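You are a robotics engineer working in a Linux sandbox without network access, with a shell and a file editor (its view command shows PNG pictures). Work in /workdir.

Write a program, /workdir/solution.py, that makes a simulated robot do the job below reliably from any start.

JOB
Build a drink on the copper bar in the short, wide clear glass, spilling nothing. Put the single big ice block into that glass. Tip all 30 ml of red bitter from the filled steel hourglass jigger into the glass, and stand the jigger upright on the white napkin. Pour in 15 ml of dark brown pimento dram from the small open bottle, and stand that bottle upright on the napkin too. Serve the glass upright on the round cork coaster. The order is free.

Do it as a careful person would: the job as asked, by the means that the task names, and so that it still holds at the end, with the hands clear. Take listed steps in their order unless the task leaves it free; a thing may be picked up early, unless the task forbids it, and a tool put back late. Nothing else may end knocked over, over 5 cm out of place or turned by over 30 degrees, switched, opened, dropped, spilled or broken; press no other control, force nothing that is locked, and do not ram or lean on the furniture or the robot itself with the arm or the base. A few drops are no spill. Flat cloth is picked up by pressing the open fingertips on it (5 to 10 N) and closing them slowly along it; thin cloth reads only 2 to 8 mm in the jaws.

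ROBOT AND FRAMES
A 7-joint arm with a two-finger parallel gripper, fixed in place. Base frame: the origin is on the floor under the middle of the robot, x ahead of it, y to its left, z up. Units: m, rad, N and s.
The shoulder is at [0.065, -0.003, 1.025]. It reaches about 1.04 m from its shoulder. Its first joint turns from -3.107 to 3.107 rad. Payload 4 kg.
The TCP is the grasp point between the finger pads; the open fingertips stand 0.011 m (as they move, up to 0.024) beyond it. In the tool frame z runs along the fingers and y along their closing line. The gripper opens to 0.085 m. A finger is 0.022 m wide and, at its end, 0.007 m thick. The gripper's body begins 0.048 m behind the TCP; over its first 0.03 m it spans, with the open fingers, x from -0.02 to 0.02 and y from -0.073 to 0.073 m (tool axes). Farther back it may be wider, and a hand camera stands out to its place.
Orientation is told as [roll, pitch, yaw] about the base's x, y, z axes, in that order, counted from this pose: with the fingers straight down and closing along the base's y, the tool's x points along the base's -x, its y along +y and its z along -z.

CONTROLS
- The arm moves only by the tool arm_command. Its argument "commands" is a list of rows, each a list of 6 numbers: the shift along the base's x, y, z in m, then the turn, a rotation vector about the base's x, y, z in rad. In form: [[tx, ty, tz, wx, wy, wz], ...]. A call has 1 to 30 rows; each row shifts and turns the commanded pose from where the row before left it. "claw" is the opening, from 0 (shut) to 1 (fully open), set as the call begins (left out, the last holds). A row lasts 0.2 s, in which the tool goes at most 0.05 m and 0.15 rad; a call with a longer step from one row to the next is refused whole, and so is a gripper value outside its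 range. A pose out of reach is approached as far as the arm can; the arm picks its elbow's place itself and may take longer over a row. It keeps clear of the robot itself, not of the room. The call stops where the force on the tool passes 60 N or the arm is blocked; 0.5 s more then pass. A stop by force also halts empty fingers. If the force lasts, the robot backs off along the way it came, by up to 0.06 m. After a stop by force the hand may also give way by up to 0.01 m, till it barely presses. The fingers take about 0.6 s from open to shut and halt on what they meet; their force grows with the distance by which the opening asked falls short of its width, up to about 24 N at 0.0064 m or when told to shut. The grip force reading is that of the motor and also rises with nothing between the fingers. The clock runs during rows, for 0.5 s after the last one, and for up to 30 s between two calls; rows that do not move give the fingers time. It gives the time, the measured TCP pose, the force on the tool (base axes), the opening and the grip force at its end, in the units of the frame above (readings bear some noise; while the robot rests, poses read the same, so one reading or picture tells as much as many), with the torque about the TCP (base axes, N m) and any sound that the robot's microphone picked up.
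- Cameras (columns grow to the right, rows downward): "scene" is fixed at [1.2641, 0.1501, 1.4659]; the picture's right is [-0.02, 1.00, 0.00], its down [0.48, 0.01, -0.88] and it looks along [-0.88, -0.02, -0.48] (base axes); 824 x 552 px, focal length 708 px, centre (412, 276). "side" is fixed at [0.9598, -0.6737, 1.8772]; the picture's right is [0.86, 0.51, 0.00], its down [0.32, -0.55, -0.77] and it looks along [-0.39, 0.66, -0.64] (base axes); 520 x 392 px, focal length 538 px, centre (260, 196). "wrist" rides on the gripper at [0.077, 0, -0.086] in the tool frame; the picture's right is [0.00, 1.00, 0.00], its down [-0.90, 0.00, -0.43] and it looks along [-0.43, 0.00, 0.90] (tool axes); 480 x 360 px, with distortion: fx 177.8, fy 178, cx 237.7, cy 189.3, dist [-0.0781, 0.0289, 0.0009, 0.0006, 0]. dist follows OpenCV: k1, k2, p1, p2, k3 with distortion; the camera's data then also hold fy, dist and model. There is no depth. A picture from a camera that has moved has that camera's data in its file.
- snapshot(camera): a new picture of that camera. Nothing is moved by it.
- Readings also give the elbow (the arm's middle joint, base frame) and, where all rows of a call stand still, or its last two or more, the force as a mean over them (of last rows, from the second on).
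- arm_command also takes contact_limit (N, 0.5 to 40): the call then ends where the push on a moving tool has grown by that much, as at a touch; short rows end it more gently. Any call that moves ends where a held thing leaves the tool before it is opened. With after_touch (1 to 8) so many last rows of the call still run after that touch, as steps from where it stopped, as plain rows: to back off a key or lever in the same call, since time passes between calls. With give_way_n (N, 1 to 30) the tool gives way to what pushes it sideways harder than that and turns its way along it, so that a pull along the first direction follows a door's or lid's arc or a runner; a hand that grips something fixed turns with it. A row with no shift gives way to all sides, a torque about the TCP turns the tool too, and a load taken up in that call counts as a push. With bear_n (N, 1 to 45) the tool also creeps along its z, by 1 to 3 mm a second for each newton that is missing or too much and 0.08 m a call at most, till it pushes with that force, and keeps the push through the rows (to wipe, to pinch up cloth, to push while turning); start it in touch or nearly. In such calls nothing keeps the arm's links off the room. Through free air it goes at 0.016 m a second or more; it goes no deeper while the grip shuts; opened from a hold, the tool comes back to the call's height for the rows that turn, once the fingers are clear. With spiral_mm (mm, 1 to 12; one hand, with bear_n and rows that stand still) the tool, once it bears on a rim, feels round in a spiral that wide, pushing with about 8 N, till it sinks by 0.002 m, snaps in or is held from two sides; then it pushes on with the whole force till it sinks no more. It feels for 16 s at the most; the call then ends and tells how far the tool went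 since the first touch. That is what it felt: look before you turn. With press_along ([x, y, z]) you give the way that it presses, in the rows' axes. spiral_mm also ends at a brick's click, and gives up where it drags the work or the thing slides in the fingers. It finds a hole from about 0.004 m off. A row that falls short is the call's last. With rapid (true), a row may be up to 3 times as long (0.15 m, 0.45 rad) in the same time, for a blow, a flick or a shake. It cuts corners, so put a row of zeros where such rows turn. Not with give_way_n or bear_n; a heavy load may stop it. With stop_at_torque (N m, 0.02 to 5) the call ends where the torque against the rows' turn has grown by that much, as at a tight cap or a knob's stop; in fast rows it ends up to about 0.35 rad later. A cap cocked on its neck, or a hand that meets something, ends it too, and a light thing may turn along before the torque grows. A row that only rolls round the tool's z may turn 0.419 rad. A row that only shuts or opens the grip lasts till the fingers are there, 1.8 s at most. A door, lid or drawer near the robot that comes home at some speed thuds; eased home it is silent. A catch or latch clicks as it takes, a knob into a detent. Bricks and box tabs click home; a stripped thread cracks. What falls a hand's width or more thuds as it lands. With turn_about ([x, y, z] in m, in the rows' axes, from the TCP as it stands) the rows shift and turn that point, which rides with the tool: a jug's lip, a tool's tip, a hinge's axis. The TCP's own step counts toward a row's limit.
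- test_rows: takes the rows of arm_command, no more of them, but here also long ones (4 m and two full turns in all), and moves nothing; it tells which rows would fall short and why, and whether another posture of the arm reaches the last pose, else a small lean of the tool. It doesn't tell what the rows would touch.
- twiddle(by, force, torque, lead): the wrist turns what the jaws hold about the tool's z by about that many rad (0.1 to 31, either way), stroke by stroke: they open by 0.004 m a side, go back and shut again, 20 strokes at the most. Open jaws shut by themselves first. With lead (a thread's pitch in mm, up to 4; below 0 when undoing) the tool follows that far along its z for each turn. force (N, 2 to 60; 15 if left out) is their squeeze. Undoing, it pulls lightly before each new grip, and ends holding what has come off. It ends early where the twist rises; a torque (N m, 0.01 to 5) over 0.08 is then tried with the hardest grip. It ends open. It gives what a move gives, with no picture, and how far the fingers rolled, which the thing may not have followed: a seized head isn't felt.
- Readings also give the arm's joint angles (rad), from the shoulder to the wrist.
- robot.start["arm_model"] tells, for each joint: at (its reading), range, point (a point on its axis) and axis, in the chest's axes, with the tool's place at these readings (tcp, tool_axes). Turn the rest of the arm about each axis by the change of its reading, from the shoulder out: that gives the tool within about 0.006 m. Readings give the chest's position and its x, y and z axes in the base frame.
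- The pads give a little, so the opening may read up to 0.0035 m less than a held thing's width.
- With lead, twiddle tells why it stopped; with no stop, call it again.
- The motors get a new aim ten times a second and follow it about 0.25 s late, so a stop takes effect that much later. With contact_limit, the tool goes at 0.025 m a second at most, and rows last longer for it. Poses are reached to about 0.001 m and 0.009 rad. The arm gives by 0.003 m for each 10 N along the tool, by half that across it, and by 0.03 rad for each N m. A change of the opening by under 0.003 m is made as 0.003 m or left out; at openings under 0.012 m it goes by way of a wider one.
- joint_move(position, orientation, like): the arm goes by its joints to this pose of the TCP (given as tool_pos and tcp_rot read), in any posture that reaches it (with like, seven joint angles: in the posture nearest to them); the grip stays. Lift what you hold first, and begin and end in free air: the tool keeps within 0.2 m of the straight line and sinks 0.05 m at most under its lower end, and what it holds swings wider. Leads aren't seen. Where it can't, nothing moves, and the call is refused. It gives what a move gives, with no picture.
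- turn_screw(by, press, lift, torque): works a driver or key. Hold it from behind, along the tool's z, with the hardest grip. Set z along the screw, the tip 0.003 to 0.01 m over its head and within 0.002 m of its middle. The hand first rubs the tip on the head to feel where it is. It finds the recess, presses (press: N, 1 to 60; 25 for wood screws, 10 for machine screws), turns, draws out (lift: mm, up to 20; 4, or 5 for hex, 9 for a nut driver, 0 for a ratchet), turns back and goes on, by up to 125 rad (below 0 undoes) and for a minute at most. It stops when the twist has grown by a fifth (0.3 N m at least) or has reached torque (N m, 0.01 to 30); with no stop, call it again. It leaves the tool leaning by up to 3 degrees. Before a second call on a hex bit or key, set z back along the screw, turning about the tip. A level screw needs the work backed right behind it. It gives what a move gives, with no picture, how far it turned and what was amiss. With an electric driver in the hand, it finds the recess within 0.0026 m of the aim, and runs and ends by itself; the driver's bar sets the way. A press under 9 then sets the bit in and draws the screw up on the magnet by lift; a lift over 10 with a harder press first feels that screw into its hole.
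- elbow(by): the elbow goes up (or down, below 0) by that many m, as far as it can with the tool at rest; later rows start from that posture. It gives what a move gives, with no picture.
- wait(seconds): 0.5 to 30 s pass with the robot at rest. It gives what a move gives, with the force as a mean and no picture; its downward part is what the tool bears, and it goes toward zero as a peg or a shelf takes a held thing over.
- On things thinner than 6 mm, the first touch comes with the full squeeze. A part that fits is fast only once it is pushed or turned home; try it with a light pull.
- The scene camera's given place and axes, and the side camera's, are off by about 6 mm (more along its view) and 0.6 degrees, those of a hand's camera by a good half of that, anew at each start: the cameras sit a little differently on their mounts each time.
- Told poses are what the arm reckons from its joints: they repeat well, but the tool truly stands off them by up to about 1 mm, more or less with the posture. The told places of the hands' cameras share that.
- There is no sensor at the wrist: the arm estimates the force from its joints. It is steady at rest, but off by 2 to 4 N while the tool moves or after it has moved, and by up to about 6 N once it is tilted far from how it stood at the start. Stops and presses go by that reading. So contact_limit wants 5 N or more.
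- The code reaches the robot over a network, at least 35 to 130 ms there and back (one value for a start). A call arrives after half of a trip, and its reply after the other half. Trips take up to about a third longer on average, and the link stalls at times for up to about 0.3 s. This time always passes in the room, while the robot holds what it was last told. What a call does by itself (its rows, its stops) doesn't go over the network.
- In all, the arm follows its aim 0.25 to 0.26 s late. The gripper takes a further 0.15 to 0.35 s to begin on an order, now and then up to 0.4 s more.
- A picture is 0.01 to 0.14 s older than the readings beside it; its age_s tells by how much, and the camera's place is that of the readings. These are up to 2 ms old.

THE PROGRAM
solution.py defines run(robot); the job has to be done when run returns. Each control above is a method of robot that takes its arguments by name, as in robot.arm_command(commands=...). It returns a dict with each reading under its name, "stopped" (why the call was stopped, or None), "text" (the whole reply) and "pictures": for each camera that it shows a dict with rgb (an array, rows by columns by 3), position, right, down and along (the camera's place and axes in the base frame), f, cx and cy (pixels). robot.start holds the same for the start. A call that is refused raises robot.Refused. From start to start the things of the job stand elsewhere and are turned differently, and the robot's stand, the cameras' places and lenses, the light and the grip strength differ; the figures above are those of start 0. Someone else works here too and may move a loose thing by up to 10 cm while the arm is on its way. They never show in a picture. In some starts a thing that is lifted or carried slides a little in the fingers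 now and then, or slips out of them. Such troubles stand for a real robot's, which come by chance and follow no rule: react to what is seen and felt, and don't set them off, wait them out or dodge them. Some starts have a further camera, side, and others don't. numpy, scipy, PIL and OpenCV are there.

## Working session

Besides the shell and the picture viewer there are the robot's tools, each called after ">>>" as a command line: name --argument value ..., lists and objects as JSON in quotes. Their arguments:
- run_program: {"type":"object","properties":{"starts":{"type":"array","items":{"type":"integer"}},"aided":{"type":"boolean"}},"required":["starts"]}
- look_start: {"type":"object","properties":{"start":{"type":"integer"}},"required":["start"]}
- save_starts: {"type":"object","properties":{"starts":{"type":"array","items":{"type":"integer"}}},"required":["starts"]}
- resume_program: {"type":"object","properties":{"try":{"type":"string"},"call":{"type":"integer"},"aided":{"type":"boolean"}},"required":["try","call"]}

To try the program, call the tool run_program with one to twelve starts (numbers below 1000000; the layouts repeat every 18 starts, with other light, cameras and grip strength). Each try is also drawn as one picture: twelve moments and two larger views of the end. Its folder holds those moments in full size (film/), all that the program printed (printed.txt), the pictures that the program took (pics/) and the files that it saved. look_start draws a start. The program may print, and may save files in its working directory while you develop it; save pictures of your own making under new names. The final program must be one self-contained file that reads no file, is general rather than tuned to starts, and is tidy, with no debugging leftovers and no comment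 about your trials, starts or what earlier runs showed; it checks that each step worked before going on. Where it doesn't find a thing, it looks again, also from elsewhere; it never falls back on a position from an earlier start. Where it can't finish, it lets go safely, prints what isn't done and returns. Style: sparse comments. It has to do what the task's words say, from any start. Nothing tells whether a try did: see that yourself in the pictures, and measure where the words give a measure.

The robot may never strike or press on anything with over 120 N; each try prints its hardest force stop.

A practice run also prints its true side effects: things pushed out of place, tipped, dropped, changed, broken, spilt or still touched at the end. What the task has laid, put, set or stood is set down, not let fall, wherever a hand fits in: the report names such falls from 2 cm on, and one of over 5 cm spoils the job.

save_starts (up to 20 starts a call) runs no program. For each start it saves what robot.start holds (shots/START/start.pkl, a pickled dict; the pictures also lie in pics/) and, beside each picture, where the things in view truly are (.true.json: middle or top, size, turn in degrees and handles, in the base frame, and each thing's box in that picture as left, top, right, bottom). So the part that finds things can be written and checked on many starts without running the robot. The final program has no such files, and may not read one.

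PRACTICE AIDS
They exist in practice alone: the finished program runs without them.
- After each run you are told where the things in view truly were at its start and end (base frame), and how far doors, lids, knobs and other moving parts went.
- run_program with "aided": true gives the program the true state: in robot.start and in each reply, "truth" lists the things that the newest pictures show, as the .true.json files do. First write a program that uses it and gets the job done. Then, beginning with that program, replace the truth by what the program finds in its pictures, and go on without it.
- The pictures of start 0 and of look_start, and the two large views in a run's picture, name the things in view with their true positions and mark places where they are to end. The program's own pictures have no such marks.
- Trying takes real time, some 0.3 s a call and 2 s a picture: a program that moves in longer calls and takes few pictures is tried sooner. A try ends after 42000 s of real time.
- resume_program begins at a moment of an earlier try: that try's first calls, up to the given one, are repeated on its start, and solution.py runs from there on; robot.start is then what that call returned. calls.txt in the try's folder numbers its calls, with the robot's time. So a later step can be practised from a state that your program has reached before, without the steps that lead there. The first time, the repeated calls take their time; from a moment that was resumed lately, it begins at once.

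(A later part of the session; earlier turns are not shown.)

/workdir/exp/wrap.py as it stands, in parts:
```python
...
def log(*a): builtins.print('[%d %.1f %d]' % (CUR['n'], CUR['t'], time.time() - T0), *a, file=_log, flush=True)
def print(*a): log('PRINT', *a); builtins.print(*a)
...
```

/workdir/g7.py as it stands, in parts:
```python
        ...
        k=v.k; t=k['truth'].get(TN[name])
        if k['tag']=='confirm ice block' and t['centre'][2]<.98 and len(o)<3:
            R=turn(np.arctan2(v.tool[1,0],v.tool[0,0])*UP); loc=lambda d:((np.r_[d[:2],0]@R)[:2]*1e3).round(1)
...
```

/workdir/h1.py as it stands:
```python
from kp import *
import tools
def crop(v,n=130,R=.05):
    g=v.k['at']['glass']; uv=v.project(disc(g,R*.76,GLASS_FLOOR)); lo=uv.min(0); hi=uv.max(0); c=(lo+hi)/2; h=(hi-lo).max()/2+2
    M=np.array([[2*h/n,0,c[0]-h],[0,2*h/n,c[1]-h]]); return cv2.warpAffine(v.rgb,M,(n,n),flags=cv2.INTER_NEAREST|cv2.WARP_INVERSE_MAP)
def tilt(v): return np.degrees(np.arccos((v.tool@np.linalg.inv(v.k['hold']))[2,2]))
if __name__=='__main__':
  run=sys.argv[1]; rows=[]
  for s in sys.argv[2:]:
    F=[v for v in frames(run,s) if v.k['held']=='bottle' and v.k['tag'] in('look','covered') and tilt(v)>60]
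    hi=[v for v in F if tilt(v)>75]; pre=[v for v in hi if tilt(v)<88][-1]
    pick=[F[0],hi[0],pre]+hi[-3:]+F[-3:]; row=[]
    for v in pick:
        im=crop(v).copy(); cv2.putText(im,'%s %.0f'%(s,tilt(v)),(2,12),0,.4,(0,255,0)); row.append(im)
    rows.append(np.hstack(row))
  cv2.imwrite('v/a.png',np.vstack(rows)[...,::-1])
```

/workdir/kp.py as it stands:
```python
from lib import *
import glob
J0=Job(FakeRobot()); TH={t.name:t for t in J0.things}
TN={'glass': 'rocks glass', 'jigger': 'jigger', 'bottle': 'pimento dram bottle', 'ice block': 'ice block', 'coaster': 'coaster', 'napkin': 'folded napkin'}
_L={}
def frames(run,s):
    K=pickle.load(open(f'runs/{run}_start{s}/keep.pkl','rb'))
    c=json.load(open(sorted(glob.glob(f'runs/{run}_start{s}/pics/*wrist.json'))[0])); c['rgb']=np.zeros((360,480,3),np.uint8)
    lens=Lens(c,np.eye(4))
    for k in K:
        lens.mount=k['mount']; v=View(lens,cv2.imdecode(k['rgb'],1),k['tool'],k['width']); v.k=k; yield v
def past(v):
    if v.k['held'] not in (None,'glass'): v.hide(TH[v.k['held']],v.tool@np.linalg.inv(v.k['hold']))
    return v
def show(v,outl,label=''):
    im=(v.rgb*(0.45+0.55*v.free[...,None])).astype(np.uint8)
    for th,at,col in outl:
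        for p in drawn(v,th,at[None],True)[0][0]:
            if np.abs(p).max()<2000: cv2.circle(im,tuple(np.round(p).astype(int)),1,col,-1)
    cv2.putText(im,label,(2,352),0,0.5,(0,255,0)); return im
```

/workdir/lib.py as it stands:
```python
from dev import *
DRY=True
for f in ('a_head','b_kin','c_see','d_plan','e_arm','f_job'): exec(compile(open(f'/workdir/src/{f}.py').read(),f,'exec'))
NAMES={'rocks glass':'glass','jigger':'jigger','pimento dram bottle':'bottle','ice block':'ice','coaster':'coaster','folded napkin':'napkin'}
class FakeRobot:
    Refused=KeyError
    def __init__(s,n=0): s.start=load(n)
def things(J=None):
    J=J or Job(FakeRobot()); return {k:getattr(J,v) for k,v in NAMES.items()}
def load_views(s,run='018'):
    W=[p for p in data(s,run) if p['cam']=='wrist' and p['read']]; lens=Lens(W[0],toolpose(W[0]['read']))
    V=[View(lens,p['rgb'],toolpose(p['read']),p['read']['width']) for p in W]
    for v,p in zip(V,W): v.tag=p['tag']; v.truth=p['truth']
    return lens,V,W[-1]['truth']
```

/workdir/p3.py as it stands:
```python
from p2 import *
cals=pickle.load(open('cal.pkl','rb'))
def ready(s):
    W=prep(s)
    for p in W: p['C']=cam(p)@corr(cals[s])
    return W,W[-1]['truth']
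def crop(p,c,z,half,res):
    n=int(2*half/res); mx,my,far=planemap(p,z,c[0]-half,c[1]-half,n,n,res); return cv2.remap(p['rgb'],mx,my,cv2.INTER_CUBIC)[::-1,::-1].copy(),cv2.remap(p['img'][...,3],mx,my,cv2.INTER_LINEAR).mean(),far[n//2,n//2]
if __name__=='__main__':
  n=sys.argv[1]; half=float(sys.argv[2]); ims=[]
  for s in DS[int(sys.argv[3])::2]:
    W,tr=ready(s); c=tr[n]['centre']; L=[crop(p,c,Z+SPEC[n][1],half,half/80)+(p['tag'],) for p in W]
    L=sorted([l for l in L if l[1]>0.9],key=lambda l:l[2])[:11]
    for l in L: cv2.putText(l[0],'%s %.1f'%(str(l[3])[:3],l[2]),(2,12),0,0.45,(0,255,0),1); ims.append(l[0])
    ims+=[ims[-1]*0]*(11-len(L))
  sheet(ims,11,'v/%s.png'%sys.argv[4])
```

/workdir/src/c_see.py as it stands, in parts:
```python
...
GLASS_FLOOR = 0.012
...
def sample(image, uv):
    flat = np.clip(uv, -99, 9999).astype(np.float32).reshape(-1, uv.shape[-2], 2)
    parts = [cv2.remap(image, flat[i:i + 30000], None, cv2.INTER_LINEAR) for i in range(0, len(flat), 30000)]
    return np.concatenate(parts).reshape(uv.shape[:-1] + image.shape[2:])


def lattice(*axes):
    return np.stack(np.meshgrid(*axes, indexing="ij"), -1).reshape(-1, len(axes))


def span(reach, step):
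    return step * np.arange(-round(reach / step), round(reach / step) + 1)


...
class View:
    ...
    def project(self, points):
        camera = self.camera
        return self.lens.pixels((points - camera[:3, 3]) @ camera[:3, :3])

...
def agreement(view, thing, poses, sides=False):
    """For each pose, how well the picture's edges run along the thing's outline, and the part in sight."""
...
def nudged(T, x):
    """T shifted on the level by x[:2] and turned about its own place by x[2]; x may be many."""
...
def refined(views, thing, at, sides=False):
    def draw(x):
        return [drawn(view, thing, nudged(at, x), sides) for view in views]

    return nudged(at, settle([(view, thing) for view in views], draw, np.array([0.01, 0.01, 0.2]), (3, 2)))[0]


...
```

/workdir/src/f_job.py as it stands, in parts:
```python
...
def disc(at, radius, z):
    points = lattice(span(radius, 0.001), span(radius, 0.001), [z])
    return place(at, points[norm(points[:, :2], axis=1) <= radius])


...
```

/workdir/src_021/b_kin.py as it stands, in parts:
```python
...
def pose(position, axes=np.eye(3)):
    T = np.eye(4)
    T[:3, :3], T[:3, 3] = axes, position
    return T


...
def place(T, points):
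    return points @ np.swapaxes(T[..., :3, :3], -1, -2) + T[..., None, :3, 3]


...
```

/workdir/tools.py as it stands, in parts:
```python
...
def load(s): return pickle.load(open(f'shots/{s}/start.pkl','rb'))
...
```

View /workdir/v/a.png

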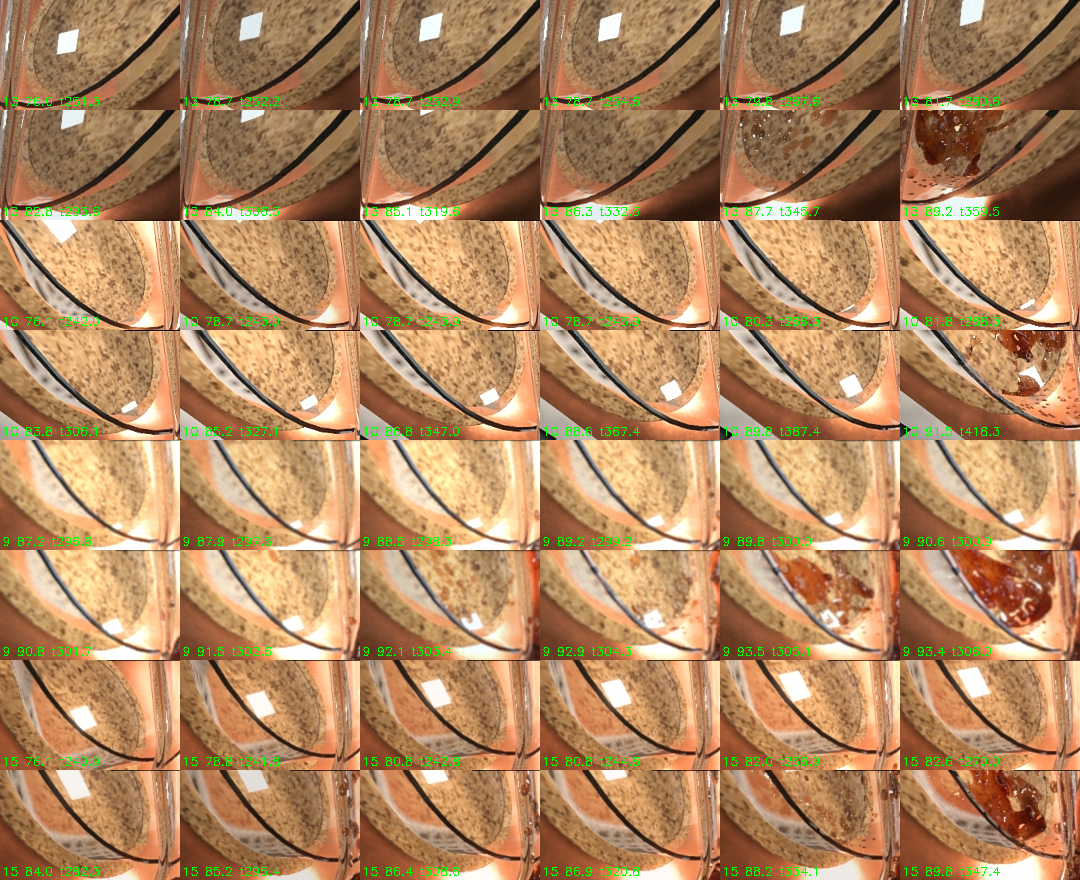

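```bash
cd /workdir; cat > h3.py <<'E'
from h1 import *
A=[];B=[]
for s in (0,2,3,5,9,10,12,13,14,15,16,17):
    F=[v for v in frames('022',s) if v.k['tag']=='bitter']
    for L,v in zip((A,B),F[-2:]):
        at=v.tool@np.linalg.inv(v.k['hold']); c=v.project(place(at,np.array([[0,0,.123]])))[0].astype(int)
        im=cv2.getRectSubPix(v.rgb,(190,150),(float(c[0]),float(max(c[1],75)))); cv2.putText(im,str(s),(2,12),0,.4,(0,255,0)); L.append(im)
top=np.vstack([np.hstack(A[:6]),np.hstack(B[:6]),np.hstack(B[6:])])
f=[cv2.imread(sorted(glob.glob(f'runs/022_start{s}/film/*'))[-1])[...,::-1] for s in (0,13)]
print(f[0].shape,sorted(glob.glob('runs/022_start0/film/*'))[-3:])
f=np.hstack([cv2.resize(x,(570,380)) for x in f])
cv2.imwrite('v/a.png',np.vstack([top,f])[...,::-1])
E
python h3.py
```

```text
(400, 640, 3) ['runs/022_start0/film/09_333s.png', 'runs/022_start0/film/10_396s.png', 'runs/022_start0/film/11_471s.png']
```

View /workdir/v/a.png

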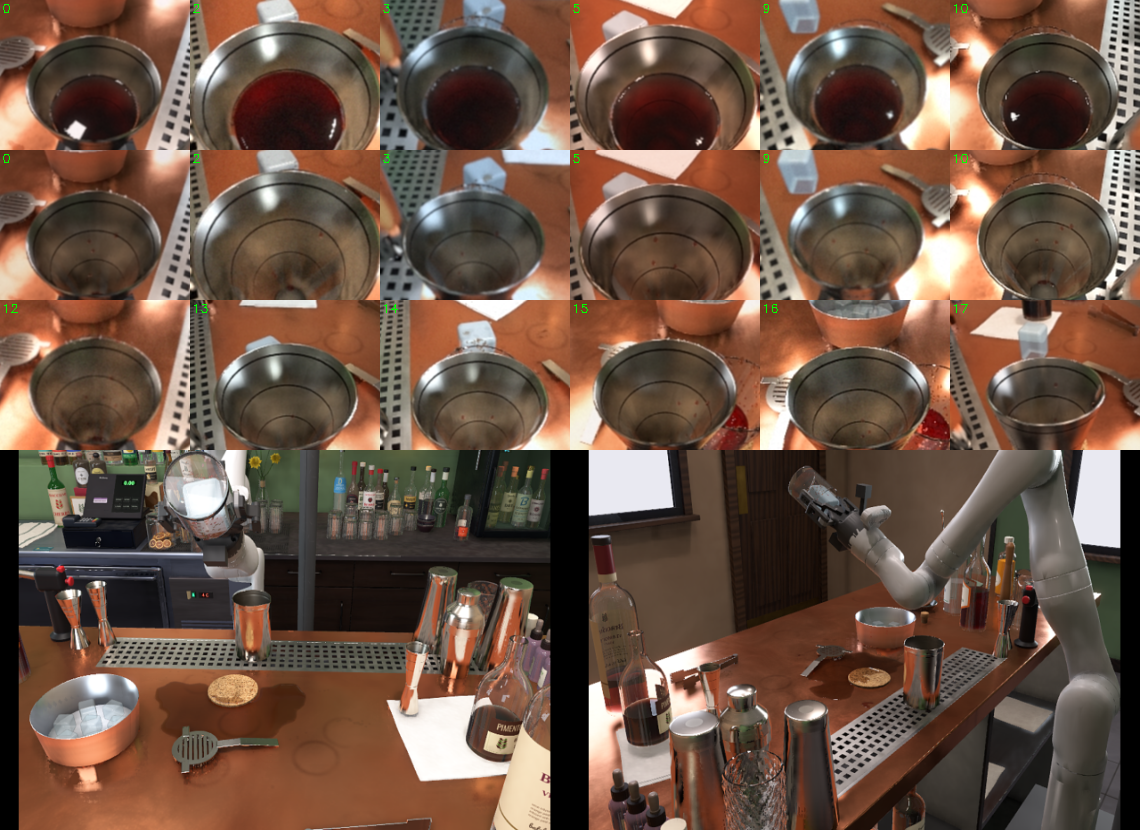

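```bash
cd /workdir; wc -l p*.py; cat p6.py; cat p5.py | head -50; grep -n "def data" -A14 dev.py; sed -n 1,25p exp/e12.py | cut -c1-200
```

```text
   41 p1.py
   62 p2.py
   16 p3.py
   28 p4.py
   29 p5.py
   41 p6.py
   11 p6v.py
  228 total
from p3 import *
from scipy import fft
CL=pickle.load(open('clutter.pkl','rb'))
def ground(p,eps=0.03,lim=1.3):
    c=p['C'][:3,3]; h=c[2]-Z; res=h/220; n=int(2*lim*220); o=c[:2]-lim*h
    mx,my,far=planemap(p,Z,o[0],o[1],n,n,res); w=cv2.remap(p['img'],mx,my,cv2.INTER_LINEAR)
    ok=(cv2.erode(w[...,3],np.ones((5,5)))>0.99)&(far<lim)
    gx=cv2.Sobel(w,cv2.CV_32F,0,1,scale=1/8)[...,:3]; gy=cv2.Sobel(w,cv2.CV_32F,1,0,scale=1/8)[...,:3]
    J=cv2.GaussianBlur(np.dstack([(gx*gx).mean(-1),(gy*gy).mean(-1),(gx*gy).mean(-1)]),(0,0),0.8)
    wt=ok/(1+far**2); d=wt/(J[...,0]+J[...,1]+eps**2)
    p['F']=np.dstack([(J[...,0]-J[...,1])*d,2*J[...,2]*d,wt]).astype(np.float32); p['lim']=lim
R3=0.0025; AX0,AY0,ANX,ANY=0.2,-0.72,320,576
def plane(W,h):
    S=np.zeros((ANX,ANY,3),np.float32)
    for p in W:
        c=p['C'][:3,3]; d=c[2]-Z-h
        if d<0.07: continue
        f=220/d; A=np.array([[f*R3,0,(AY0-c[1])*f+p['lim']*220],[0,f*R3,(AX0-c[0])*f+p['lim']*220]])
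        S+=cv2.warpAffine(p['F'],A,(ANY,ANX),flags=cv2.INTER_LINEAR|cv2.WARP_INVERSE_MAP)
    return (S[...,0]+1j*S[...,1])/(S[...,2]+1.5),S[...,2]
RS=np.r_[0.012:0.052:0.002,0.052:0.096:0.003]
c=(fft.fftfreq(ANX,1/ANX)[:,None]+1j*fft.fftfreq(ANY,1/ANY))*R3
KS=[]
for r in RS:
    k=np.exp(-0.5*((abs(c)-r)/0.0012)**2); KS.append(fft.fft2((k/k.sum()*np.exp(-2j*np.angle(c))).astype(np.complex64)))
KS=np.array(KS)
def sweep(W):
    for p in W: ground(p)
    hs=np.arange(0.03,0.345,0.006); B=[];I=[]
    for h in hs:
        F,N=plane(W,h); n=len(RS) if h<0.11 else 20
        S=fft.ifft2(KS[:n]*fft.fft2(F)).real*np.minimum(1,(RS[:n]/0.03)**0.3).astype(np.float32)[:,None,None]; B.append(S.max(0)); I.append(S.argmax(0))
    B=np.array(B); I=np.array(I); m=(B==ndimage.maximum_filter(B,(9,9,9)))&(B>0.22)
    return sorted([(B[k,i,j],AX0+i*R3,AY0+j*R3,hs[k],RS[I[k,i,j]]) for k,i,j in np.argwhere(m)],reverse=True)
if __name__=='__main__':
    out={}
    for s in DS:
        W,tr=ready(s); V=[p for p in W if p['tag'] in range(int(sys.argv[1]))]; t0=time.time()
        L=np.array(sweep(V)); off=np.array(tr['mixing tin']['centre'])-[.378,.046,1.009]; L[:,1:3]-=off[:2]; out[s]=L
        print(s,round(time.time()-t0),len(L),(L[:,0]>0.3).sum(),end=' | ')
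    pickle.dump(out,open('rings.pkl','wb'))
from p4 import *
CL=pickle.load(open('clutter.pkl','rb'))
HG=0.006; HX0,HY0,HNX,HNY=0.2,-0.66,130,225
def hull(V,S):
    hs=np.arange(0.01,0.35,0.01); occ=np.zeros((len(hs),HNX,HNY),np.float32); N=occ.copy()
    for p,(e,o) in zip(V,S):
        c=p['C'][:3,3]; e=np.clip((e-0.25)/0.75,0,1).astype(np.float32); e=cv2.morphologyEx(e,cv2.MORPH_CLOSE,cv2.getStructuringElement(2,(9,9)))
        src=np.dstack([e*o,o]).astype(np.float32)
        for k,h in enumerate(hs):
            if c[2]-Z-h<0.04: break
            f=(c[2]-Z)/(c[2]-Z-h)
            A=np.array([[f*HG/G,0,(c[1]+f*(HY0-c[1])-GY0)/G],[0,f*HG/G,(c[0]+f*(HX0-c[0])-GX0)/G]])
            w=cv2.warpAffine(src,A,(HNY,HNX),flags=cv2.INTER_LINEAR|cv2.WARP_INVERSE_MAP); occ[k]+=w[...,0]; N[k]+=w[...,1]
    return hs,(occ+0.8)/(N+0.8),N
def show(H,tr):
    im=cv2.applyColorMap(np.clip(H/0.34*255,0,255).astype(np.uint8),cv2.COLORMAP_TURBO)[...,::-1]; im=cv2.resize(im,None,fx=3,fy=3,interpolation=0)
    off=np.array(tr['mixing tin']['centre'])-[.378,.046,1.009]
    for c,r in [(l[1]+off,l[2][1]/2) for l in CL]+[(tr[n]['centre'],tr[n]['size'][1]/2) for n in KEY if 'nap' not in n]:
        cv2.circle(im,(int((c[1]-HY0)/HG*3+1),int((c[0]-HX0)/HG*3+1)),int(r/HG*3),(255,255,255),1)
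    return im[::-1,::-1]
if __name__=='__main__':
    ims=[]
    for s in DS[:9]:
        W,tr=ready(s); V=[p for p in W if p['tag'] in list(range(int(sys.argv[1])))]; t0=time.time()
        S,M=stuff(V); hs,occ,N=hull(V,S)
        H=np.cumprod(ndimage.maximum_filter(occ,(3,1,1))>float(sys.argv[2]),0).sum(0)*0.01; ims.append(show(H,tr))
        at=lambda c,r: H[np.hypot(*(np.mgrid[:HNX,:HNY]*HG+np.array([HX0-c[0],HY0-c[1]])[:,None,None]))<r].max().round(2)
        print(s,round(time.time()-t0,1),[(n[:6],float(at(tr[n]['centre'],0.05))) for n in ('mixing tin','jigger','pimento dram bottle','cobbler shaker','tall jigger','rocks glass','coaster')])
    sheet(ims,3,'v/a.png',0.95)
5:def data(s,run='018'): return pickle.load(open(f'runs/{run}_start{s}/out.pkl','rb'))
6-def wrist(s): return [p for p in data(s) if p['cam']=='wrist']
7-def handmask(W):
8-    G=np.array([cv2.cvtColor(p['rgb'],cv2.COLOR_RGB2GRAY) for p in W]).astype(np.float32)
9-    return G
10-def warp(p,img,xs,ys,z,interp=cv2.INTER_LINEAR):
11-    X,Y=np.meshgrid(xs,ys,indexing='ij'); P=np.stack([X,Y,np.full_like(X,z)],-1)
12-    d=(P-p['position'])@p['along']; uv=proj(p,P).astype(np.float32)
13-    r2=((P-p['position'])**2).sum(-1)/d**2-1
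14-    uv[(d<0.02)|(r2>4)]=-100
15-    return cv2.remap(img,uv[...,0],uv[...,1],interp,borderValue=0),uv
16-from scipy.spatial.transform import Rotation
17-from scipy import ndimage, optimize
18-norm=np.linalg.norm; Z=0.945
19-def toolpose(r):
LIN=(np.arange(256)/255.)**2.2
def gauge(p,g):
    xx,yy=np.mgrid[-.031:.031:.001,-.031:.031:.001]; m=xx**2+yy**2<.031**2
    P=np.r_[g[:2],Z+0.02]+np.stack([xx[m],yy[m],0*xx[m]],1); uv=project(p,P).round().astype(int)
    ok=(uv[:,1]>4)&(uv[:,1]<355)&(uv[:,0]>=0)&(uv[:,0]<480)&(np.abs(uv[:,0]-238)>48)
    return np.log(LIN[p['rgb'][uv[ok,1],uv[ok,0]]]+1e-3).mean(0),ok.mean()
def run(robot):
    t0=time.time(); a=Arm(robot); a.verbose=False; k=start_no()//18
    stop=[0.25,0.45,0.65,0.85,1.05,1.25][k%6]; print('stop',stop)
    a.snap('scene','start')
    g=a.T('rocks glass'); R=aim(rad(135),0)
    a.jm(pose([g[0],g[1],1.19],R))
    for _ in range(3):
        a.snap(); g=a.T('rocks glass'); T=pose([g[0],g[1],1.07],R)
        if norm(T[:3,3]-a.cmd[:3,3])<0.003: break
        a.go(pose([g[0],g[1],max(1.07,a.cmd[2,3])],R),T)
    a.go(pose([g[0],g[1],1.005],R),still=2); a.grip(0); print('grip',a.r['width'],a.r['gripper_force']); a.snap(); c=a.T('coaster')
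    a.by([0,0,0.02]); a.go(pose([c[0],c[1]+0.05,1.025],R),pose([c[0],c[1],1.025],R),v=0.02); a.snap(); c=a.T('coaster'); a.go(pose([c[0],c[1],1.025],R))
    a.by([0,0,-0.03],v=0.004,contact_limit=6); a.grip(1); a.by([0,0,0.2]); a.snap('wrist','empty'); a.snap('scene','empty')
    g=a.T('rocks glass'); print(a.truth['rocks glass'],time.time()-t0)
    al=rad(70 if k%12<6 else 77); ga=rad(14); zg=0.068; hold=pose([-0.004,0,zg],aim(0,al)); az=rad(75); beta=rad(-42)
    b=np.array([.489,-.184,1.04])
    def keys(b):
        G=pose(np.r_[b[:2],Z],turn(ga*UP))@hold; pre=shifted(G,-G[:3,2]*0.056); return G,pre,shifted(pre,[0,0,0.19])
    G,pre,top=keys(b); up=shifted(G,[0,0,0.03])
```

```bash
cd /workdir; grep -l "ML\b\|ml=" *.py; grep -n "ML" *.py | head -5; ls runs/017_start72; cat runs/017_start72/printed.txt | tail -12 | cut -c1-150; head -c 1500 g4.py
```

```text
calls.txt
film
film.png
log.txt
out.pkl
pics
printed.txt
solution.py
from lib import *
J=Job(FakeRobot()); J.glass.at=pose([.52,.02,.951]); lens=J.arm.lens
for th,tilts in ((J.jigger,(0,15,25,35,42)),(J.bottle,(28,45,64,70,76,84,90))):
  for _,hold in th.holds():
    for _,roll in th.spout.rolls:
        o=[]
        for t in tilts:
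            T=pouring(th,J.glass,0.3,rad(roll),hold,t); v=View(lens,None,T,th.grip.width); v.hide(th,T@np.linalg.inv(hold))
            o.append('%d: %.2f/%.2f'%(t,sample(v.free,drawn(v,J.glass,J.glass.at[None],False)[0]).mean(),sample(v.free,v.project(disc(J.glass.at,.03,.014))).mean()))
        print(th.name,np.round(np.degrees(np.arccos(-hold[2,2]))),roll,*o)
q0=J.arm.q; print(q0)
for goal in HIGH_VIEWS[:1]+LOW_VIEWS[:1]:
    P=J.arm.chain.postures([goal])[1]; print(P.round(2))
```

```bash
cd /workdir; for s in 2 9 13 14; do echo == $s; (grep "covered" runs/022_start$s/log.txt | sed -n '1p;$p'; grep "took\|release\|bitter 0\|END\|survey\|DUMP" runs/022_start$s/log.txt) | sort -t' ' -k2 -n | awk '{printf "%s/%s%s %s; ", $2,$3,$4,substr($5,1,3)} END{print ""}'; done; for s in 0 2 3 5 9 10 12 13 14 15 16 17; do echo "== $s"; grep "STOP\|PRINT\|TRUTH\|lowered\|plan_on\|release ice" runs/022_start$s/log.txt | awk '/built/{exit} 1' | grep -v "STOP.*touch.*0.0\(7\|8\|2\)[0-9]*$" | cut -d']' -f2- | cut -c1-130 | tr '\n' ';' ; echo; done
```

```text
== 2
139.3/183]survey coa; 170.2/215]took gla; 178.4/227]release gla; 212.6/287]took bot; 231.1/325]covered 0.0; 262.2/3154]covered 0.4; 296.8/5002]release bot; 324.4/6461]took jig; 333.1/7145]bitter 0.7; 347.6/8120]bitter 0.1; 360.5/8816]release jig; 392.9/10434]took ice; 402.4/10577]release ice; 451.5/10696]DUMP ; 451.5/10696]END ; 
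== 9
140.9/234]survey coa; 175.7/282]took gla; 185.0/296]release gla; 217.4/334]took bot; 222.8/399]release bot; 270.6/459]took bot; 287.9/502]covered 0.0; 310.5/2342]covered 0.7; 352.0/2523]release bot; 379.9/2586]took jig; 388.3/2839]bitter 0.6; 402.8/3712]bitter 0.1; 416.8/4559]release jig; 441.4/6086]took ice; 451.9/6739]release ice; 505.4/7022]DUMP ; 505.4/7022]END ; 
== 13
142.6/221]survey coa; 175.3/264]took gla; 184.9/278]release gla; 220.2/325]took bot; 251.3/570]covered 0.0; 363.7/7186]covered 0.8; 393.0/8695]release bot; 435.8/10614]took jig; 444.6/10849]bitter 0.6; 458.9/11084]bitter 0.1; 473.1/11263]release jig; 503.1/11624]took ice; 512.5/11675]release ice; 547.9/11723]DUMP ; 569.9/11818]END ; 
== 14
149.2/233]survey coa; 192.7/291]took gla; 201.1/303]release gla; 229.0/335]took bot; 245.1/397]covered 0.0; 396.7/7608]covered 0.5; 434.1/9429]release bot; 464.9/10642]took jig; 474.1/10869]bitter 0.6; 489.2/11103]bitter 0.1; 505.7/11313]release jig; 538.2/11708]took ice; 554.9/11771]release ice; 606.4/11843]DUMP ; 606.4/11843]END ; 
== 0
 lowered to -0.1 w 0.0752; plan_on [0.04, 0.0, 0.22] turn 0.0; lowered to 2.6 w 0.08; plan_on [0.1, 0.0, 0.27] turn -1.5; lowered to 0.8 w 0.0228; TRUTH moved rocks glass [0.521, 0.02, 0.993] -> [0.513, 0.017, 0.994] tilt 3 last seen 398.3 tcp [0.519 0.017 1.101]; release ice block z 0.108;
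== 2
 lowered to 1.0 w 0.076; plan_on [0.06, 0.0, 0.25] turn 0.0; lowered to -0.3 w 0.0788; plan_on [0.1, 0.01, 0.27] turn 0.0; lowered to 2.2 w 0.0229; release ice block z 0.109;
== 3
 lowered to 0.3 w 0.0751; plan_on [0.02, 0.0, 0.22] turn 0.0; lowered to 1.7 w 0.0804; plan_on [0.21, 0.01, 0.26] turn -4.5; lowered to 2.2 w 0.0223; release ice block z 0.109;
== 5
 lowered to 1.1 w 0.0759; plan_on [0.04, 0.0, 0.25] turn 0.0; lowered to 0.3 w 0.0799; plan_on [0.11, 0.01, 0.26] turn -3.0; lowered to 1.3 w 0.0232; release ice block z 0.109;
== 9
 lowered to 0.3 w 0.0749; PRINT At 15 ml of dram in the glass and its bottle on the napkin: the bottle has slid in the fingers.; lowered to 44.6 w 0.0792; plan_on [0.02, 0.0, 0.25] turn 0.0; lowered to 0.0 w 0.0795; plan_on [0.11, 0.0, 0.27] turn -1.5; lowered to 2.7 w 0.0224; TRUTH moved coaster [0.579, -0.13, 0.948] -> [0.583, -0.131, 0.948] tilt 0 last seen 447.7 tcp [ 0.582 -0.131  1.102]; release ice block z 0.109;
== 10
 lowered to 0.1 w 0.0759; plan_on [0.08, 0.01, 0.22] turn 0.0; lowered to 1.4 w 0.0797; plan_on [0.1, 0.02, 0.27] turn 0.0; lowered to 1.1 w 0.0235; release ice block z 0.109;
== 12
 lowered to -0.1 w 0.0753; plan_on [0.06, 0.0, 0.25] turn 0.0; lowered to 0.8 w 0.0801; plan_on [0.1, 0.04, 0.27] turn 0.0; lowered to 1.0 w 0.0237; release ice block z 0.109; TRUTH moved rocks glass [0.582, -0.07, 0.992] -> [0.586, -0.074, 0.992] tilt 0 last seen 422.9 tcp [ 0.581 -0.067  1.054];
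== 13
 lowered to 0.2 w 0.0762; plan_on [0.11, 0.01, 0.22] turn 0.0; lowered to 5.0 w 0.0809; plan_on [0.1, 0.01, 0.26] turn -4.5; lowered to 1.9 w 0.0228; release ice block z 0.109;
== 14
 lowered to -0.1 w 0.0759; plan_on [0.05, 0.01, 0.25] turn 0.0; lowered to 0.3 w 0.0784; plan_on [0.1, 0.01, 0.25] turn -6.0; lowered to 4.5 w 0.0227; STOP stopped in row 10: touch [] [0.6344, 0.0276, 1.0903] [0.5, -0.7, -1.5] 0.0459; release ice block z 0.109;
== 15
 lowered to -0.1 w 0.0752; plan_on [0.03, 0.0, 0.25] turn 0.0; lowered to 6.1 w 0.08; PRINT At the red bitter in the glass and the jigger on the napkin: the glass is not where it was.; plan_on [0.01, 0.01, 0.23] turn -3.0; lowered to 0.2 w 0.0228; plan_on [0.22, 0.01, 0.27] turn -1.5; lowered to 1.1 w 0.0228; release ice block z 0.109;
== 16
 lowered to -0.1 w 0.0759; plan_on [0.03, 0.03, 0.25] turn 0.0; lowered to 1.9 w 0.0788; plan_on [0.42, 0.01, 0.25] turn -7.5; lowered to 1.5 w 0.0229; release ice block z 0.109;
== 17
 lowered to -0.2 w 0.0751; plan_on [0.05, 0.01, 0.25] turn 0.0; lowered to 2.2 w 0.08; plan_on None turn -13.5; lowered to 3.3 w 0.0223; release ice block z 0.109;
```

```bash
cd /workdir; cat > h4.py <<'E'
from g7 import *
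for s in (0,2,3,5,9,10,12,13,14,15,16,17):
    o=[]; F=[v for v in frames('022',s) if v.k['held']=='ice block']
    for v in F[1:]:
        k=v.k; ti=k['truth']['ice block']; tg=k['truth']['rocks glass']; a0=v.tool@np.linalg.inv(k['hold']); R=v.tool[:3,:3]
        past(v); g=refined([v],TH['glass'],k['at']['glass'],True)
        loc=lambda d:(np.r_[d[:2],0]@R)[:2].__mul__(1e3).round(1)
        o.append('ice %s dz %.0f tilt %d yaw %.0f| glass before %s after %s'%(loc(np.array(ti['centre'])-a0[:3,3]),(ti['centre'][2]-a0[2,3]-.031)*1e3,ti['tilt'],(ti['yaw']-np.degrees(np.arctan2(R[1,0],R[0,0]))+45)%90-45,loc(k['at']['glass'][:3,3]-tg['centre']),loc(g[:3,3]-tg['centre'])))
    print(s,len(F),' || '.join(o))
E
python h4.py; grep -v "REFUSED\|seek" runs/022_start15/log.txt | awk '/took jig/{f=1} f' | head -7 | cut -c1-150;  grep -v "REFUSED\|seek" runs/022_start17/log.txt | awk '/took jig/{f=1} f' | head -16 | cut -c1-150; for s in 0 2 3 5 9 10 12 13 14 15 16 17; do grep "confirm" runs/022_start$s/log.txt | awk -v s=$s '{n=$5; sc=$6; se=$8; if(n=="ice"){sc=$7; se=$9}; if(se>0.3 && sc<0.33) printf "%s:%s %s/%s t%s; ", s,n,sc,se,$2}'; done
```

```text
0 2 ice [ 0.  -0.2] dz 0 tilt 0 yaw -0| glass before [-1.8  0.7] after [-3.2  3.9]
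2 2 ice [-2.4  0.4] dz 1 tilt 0 yaw 0| glass before [0.3 0.6] after [ 0.3 -0.3]
3 2 ice [-0.4 -1.1] dz 1 tilt 0 yaw 0| glass before [-1.2 -0. ] after [-1.2  0.2]
5 2 ice [-0.9 -0.7] dz 0 tilt 0 yaw 0| glass before [1.8 0. ] after [-0.8  0.2]
9 2 ice [-0.8  0.1] dz 0 tilt 0 yaw 0| glass before [2.2 0.5] after [-1.5  1.1]
10 2 ice [-0.8 -0.4] dz 0 tilt 0 yaw -0| glass before [-1.  -1.3] after [-0.3  0.8]
12 2 ice [0.4 0.1] dz 0 tilt 0 yaw 1| glass before [-1.9  0.4] after [-3.2  1.3]
13 2 ice [-0.8 -0.9] dz -0 tilt 0 yaw 0| glass before [-0.7  3.2] after [-0.6  1.8]
14 3 ice [-1.4  0.6] dz 0 tilt 0 yaw -0| glass before [0.1 1.4] after [-0.7  1. ] || ice [-1.8 -0. ] dz 1 tilt 4 yaw 0| glass before [-1.8 -1. ] after [-2.  -0.4]
15 2 ice [-2.3  1. ] dz 0 tilt 0 yaw 0| glass before [0.7 1.4] after [ 0.4 -0.3]
16 2 ice [-0.2  0.6] dz 1 tilt 0 yaw 0| glass before [-0.5  1. ] after [0.4 0.4]
17 2 ice [-0.1 -0.4] dz -5 tilt 2 yaw 0| glass before [ 0.4 -1.5] after [-0.2 -0.1]
[458 432.8 11026] took jigger 0.0228
[460 435.1 11065] INHAND jigger [-0.1  0.7 -0.2] dtilt -3 w 0.0228
[460 435.1 11065] confirm glass 0.20 seen 0.43 [-0.9 -0.9] -> [-0.9 -0.9] held z 0.092
[460 435.1 11065] PRINT At the red bitter in the glass and the jigger on the napkin: the glass is not where it was.
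[460 435.1 11065] plan_on [0.01, 0.01, 0.23] turn -3.0
[463 441.6 11153] STOP stopped in row 10: touch [] [0.469, 0.2118, 0.9952] [0.6, 2.5, 1.9] 0.0228
[463 441.6 11153] lowered to 0.2 w 0.0228
[286 325.5 6794] took jigger 0.0235
[289 332.9 7371] confirm glass 0.69 seen 0.40 [0.7 1.4] -> [0.7 1.4] held z 0.092
[291 334.3 7480] confirm glass 0.00 seen 0.00 [0.7 1.4] -> [0.7 1.4] held z 0.092
[293 334.3 7498] bitter 0.7941176470588236
[295 337.1 7701] confirm glass 0.79 seen 0.46 [0.7 1.4] -> [0.7 1.4] held z 0.095
[299 348.3 8409] INHAND jigger [-0.8  0.9  0.2] dtilt -3 w 0.0223
[300 348.3 8417] INHAND jigger [-0.8  0.9  0.2] dtilt -3 w 0.0223
[301 348.3 8422] bitter 0.2065217391304348
[302 349.9 8497] plan_on None turn -13.5
[305 358.2 8941] INHAND jigger [-2.   0.5 -0.2] dtilt -3 w 0.0223
[305 358.2 8942] confirm napkin 0.93 seen 0.40 [-0.1  0.3] -> [-0.1  0.3] held z 0.094
[307 360.4 9064] INHAND jigger [-1.   0.2 -0.5] dtilt -4 w 0.0223
[307 360.4 9064] confirm napkin 0.29 seen 0.19 [-0.1  0.3] -> [-0.1  0.3] held z 0.092
[309 364.6 9293] STOP stopped in row 11: touch [] [0.63, 0.2682, 1.0043] [4.6, -1.7, 3.9] 0.0223
[310 365.8 9357] STOP stopped in row 2: touch [] [0.6297, 0.2682, 1.0043] [4.5, -1.9, 3.8] 0.0223
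[310 365.8 9357] lowered to 3.3 w 0.0223
9:ice 0.24/0.69 t435.4; 15:glass 0.20/0.43 t435.1; 
```

```bash
cd /workdir; cat > h5.py <<'E'
from g7 import *
ims=[];G=TH['glass']
for s in (0,2,3,5,9,10,12,13,14,15,16,17):
    A=list(frames('022',s)); F=[v for v in A if v.k['held']=='ice block']; o=[]
    w=[v for v in A if v.k['tag']=='confirm ice block'][-1]
    for v in (F[-1],w):
        k=v.k; tg=k['truth']['rocks glass']; R=v.tool[:3,:3]; past(v); at=pose(np.r_[tg['centre'][:2],.951])
        loc=lambda d:(np.r_[d[:2],0]@R)[:2].__mul__(1e3).round(1)
        poses=nudged(at,lattice(span(.006,.001),span(.006,.001),[0])); sc,seen=agreement(v,G,poses,True); g=refined([v],G,poses[sc.argmax()],True)
        o.append('%.2f/%.2f grid %s fine %s'%(sc.max(),seen[sc.argmax()],loc(poses[sc.argmax()][:3,3]-at[:3,3]),loc(g[:3,3]-at[:3,3])))
        if s in (0,12,14) and v is not w: ims.append(cv2.resize(show(v,[(G,g,(0,255,0))])[90:290,140:340],None,fx=1.8,fy=1.8))
    print(s,*o, '| log',[l.split('seen')[1][5:36] for l in open(f'runs/022_start{s}/log.txt') if 'confirm glass' in l and 'z 0.17' in l][-1])
v=[v for v in frames('022',15) if v.k['held']=='jigger'][0]; past(v)
ims2=[show(v,[(G,v.k['at']['glass'],(0,255,0))])]
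v=[v for v in frames('022',17) if v.k['tag']=='bitter'][-1]
ims2.append(show(v,[(TH['jigger'],v.tool@np.linalg.inv(v.k['hold']),(0,255,0))]))
cv2.imwrite('v/a.png',np.vstack([np.hstack(ims),np.pad(np.hstack(ims2),((0,0),(0,120),(0,0)))])[...,::-1])
E
python h5.py
```

```text
0 0.56/0.38 grid [-3.9 -2.2] fine [-4.8 -2.1] 0.60/1.00 grid [-3.  -0.1] fine [-2.2 -0.3] | log  [-1.8 -0.8] -> [-3.1 -3. ] hel
2 0.59/0.45 grid [0. 0.] fine [ 0.3 -0.3] 0.66/1.00 grid [ 0.9 -1. ] fine [ 0.6 -0.9] | log  [-0.7 -0.2] -> [ 0.2 -0.4] hel
3 0.57/0.46 grid [-1.9  1.2] fine [-1.7  0.3] 0.53/1.00 grid [0.3 1.3] fine [0.5 1.5] | log  [-1.  -0.6] -> [-0.9 -0.7] hel
5 0.71/0.43 grid [-0.8  0.6] fine [-0.8  0.3] 0.75/1.00 grid [-0.7  0.6] fine [-0.7 -0.1] | log  [-1.4  1.1] -> [ 0.7 -0.3] hel
9 0.63/0.42 grid [-2.2  2.1] fine [-1.6  0.8] 0.53/1.00 grid [-1.3 -0.1] fine [-1.   0.2] | log  [-1.2  1.9] -> [ 1.6 -0.4] hel
10 0.65/0.49 grid [-0.5  0.9] fine [-0.2  0.8] 0.71/1.00 grid [0.3 1.3] fine [0.3 0.8] | log  [-1.6  0.6] -> [ 0.2 -0.8] hel
12 0.54/0.48 grid [-2.8 -0.4] fine [-2.3 -0.9] 0.62/1.00 grid [-0.6 -0.8] fine [-1.  -0.4] | log  [-1.7  0.9] -> [-1.2  2.1] hel
13 0.67/0.46 grid [-1.1  1.9] fine [-0.8  1.9] 0.70/1.00 grid [-0.1  0.9] fine [-0.4  1. ] | log  [-3.2  0.5] -> [-1.8  0.5] hel
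14 0.61/0.46 grid [-1.1  0.9] fine [-0.7  1. ] 0.69/1.00 grid [-1. -0.] fine [-0.8 -0.2] | log  [0.9 1.9] -> [-0.9  0.8] held 
15 0.63/0.45 grid [0. 0.] fine [ 0.5 -0.6] 0.61/1.00 grid [-0.  -0.9] fine [-0.3 -1. ] | log  [-1.4 -0.6] -> [ 0.4 -0.5] hel
16 0.68/0.48 grid [0. 0.] fine [0.4 0.4] 0.68/1.00 grid [0. 0.] fine [ 0.6 -0.1] | log  [-1.   0.4] -> [-0.4 -0.4] hel
17 0.70/0.39 grid [-0.7  1.2] fine [-0.9  1.4] 0.68/1.00 grid [-1.   0.2] fine [-0.5  0.1] | log  [0.7 1.4] -> [-0.9 -1. ] held 
```

View /workdir/v/a.png

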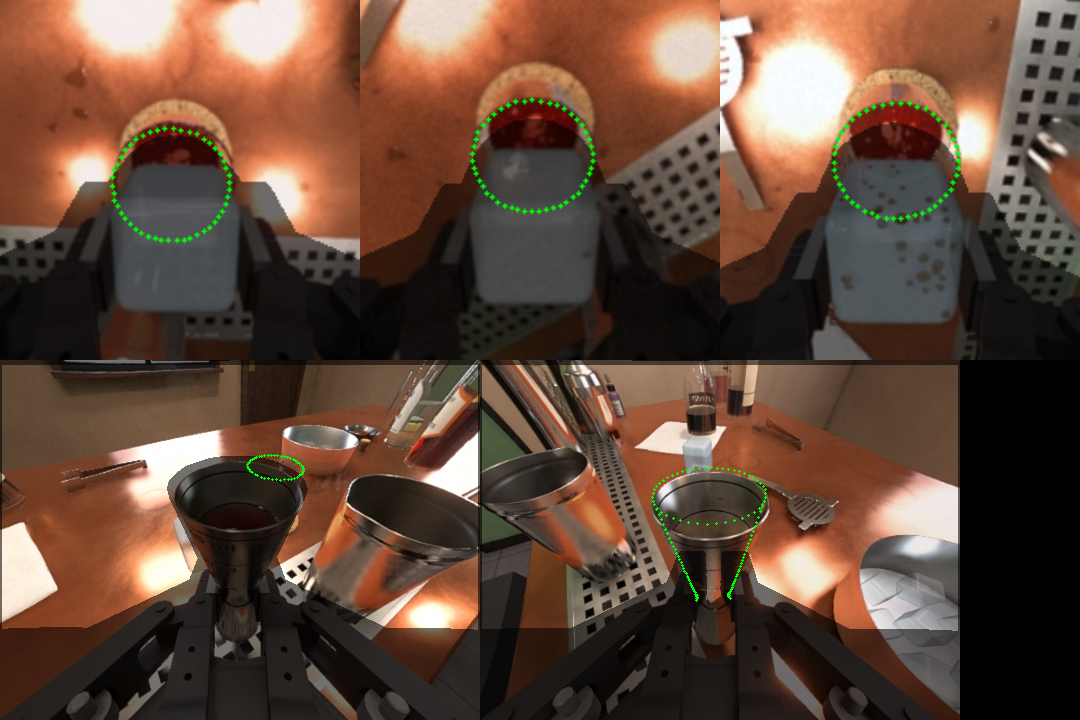

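```bash
cd /workdir; grep -n "def start_no" -A4 exp/base2.py; cat > h6.py <<'E'
from h1 import *
D={}
for s in (0,2,3,5,9,10,12,13,14,15,16,17):
    F=[v for v in frames('022',s) if v.k['held']=='bottle' and v.k['tag'] in('look','covered') and tilt(v)>60]; o=[]
    for v in F:
        uv=v.project(disc(v.k['at']['glass'],.03,GLASS_FLOOR)); ok=sample(v.free,uv)>.99
        o.append((tilt(v),v.k['t'],sample(v.rgb,uv)[ok],ok.mean()))
    D[s]=o
pickle.dump(D,open('gauge22.pkl','wb'))
E
python h6.py; cat > h7.py <<'E'
import pickle,numpy as np
D=pickle.load(open('gauge22.pkl','rb'))
def tones(c): return np.log(c[c.min(1)<200]+4.)
for s,o in D.items():
    cork=np.median(tones(o[0][2]),0); L=[]
    for f in (lambda r,g,b:g-r<-.13,lambda r,g,b:g-r<-.2,lambda r,g,b:g-r<-.3,lambda r,g,b:(g-r<-.2)|(g<-.9)):
        x=np.array([f(*(tones(c)-cork).T).mean() for t,_,c,_ in o]); t=np.array([a[0] for a in o]); dry=(t>75)&(t<85.5)
        L.append('%2.0f %2.0f-%2.0f [%2.0f %2.0f %2.0f]'%(x[0]*100,x[dry].min()*100,x[dry].max()*100,*x[-3:]*100))
    print('%2d'%s,np.exp(cork).astype(int),'%.2f'%min(a[3] for a in o),' | '.join(L))
E
python h7.py
```

```text
52:def start_no(): return int(os.getcwd().split('start')[-1].split('/')[0])
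53-def project(c,P):
54-    P=np.asarray(P,float)-c['position']; z=P@c['along']; x=P@c['right']/z; y=P@c['down']/z
55-    if 'dist' in c:
56-        k1,k2,p1,p2,k3=c['dist']; r=x*x+y*y; g=1+r*(k1+r*(k2+r*k3))
 0 [189 141 100] 0.29  4  1- 3 [53 50 49] |  1  0- 1 [41 39 39] |  0  0- 0 [29 25 27] |  3  5- 6 [41 39 39]
 2 [203 152 103] 0.34  2  2- 3 [54 37 47] |  0  0- 1 [40 28 36] |  0  0- 0 [23 17 25] |  3  5- 7 [40 28 36]
 3 [161 141 113] 0.37  1  0- 0 [58 68 44] |  0  0- 0 [51 61 38] |  0  0- 0 [43 47 30] |  2  0- 3 [52 61 38]
 5 [202 139  97] 0.29  2  3- 4 [44 39 56] |  0  1- 1 [37 32 50] |  0  0- 1 [28 25 41] |  3  5- 7 [38 33 51]
 9 [219 175 125] 0.49  1  0- 1 [72 76 77] |  0  0- 0 [66 70 70] |  0  0- 0 [58 60 60] |  1  2- 3 [66 70 70]
10 [226 180 128] 0.30  1  0- 1 [62 63 52] |  0  0- 0 [55 57 47] |  0  0- 0 [47 49 42] |  5  2- 5 [58 60 50]
12 [203 149 103] 0.45  1  1- 1 [52 46 51] |  0  0- 1 [41 39 41] |  0  0- 0 [29 30 32] |  1  3- 5 [41 39 41]
13 [181 144 104] 0.29  3  0- 1 [76 79 81] |  1  0- 0 [69 73 72] |  0  0- 0 [56 62 60] |  5  2- 6 [70 74 73]
14 [188 147 106] 0.43  1  3- 8 [46 46 53] |  0  0- 1 [35 35 41] |  0  0- 0 [21 21 23] |  3  5- 7 [37 36 42]
15 [202 151 101] 0.49  2  4- 9 [69 64 58] |  0  0- 1 [62 56 50] |  0  0- 0 [51 46 36] |  2  4- 7 [63 57 52]
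16 [187 144 101] 0.49  2  2- 2 [64 56 60] |  1  1- 1 [56 47 51] |  0  0- 0 [47 37 42] |  5  5- 6 [57 48 53]
17 [211 158 110] 0.51  3  0- 1 [73 63 52] |  2  0- 1 [65 54 43] |  0  0- 0 [56 45 32] |  3  3- 4 [67 55 45]
```

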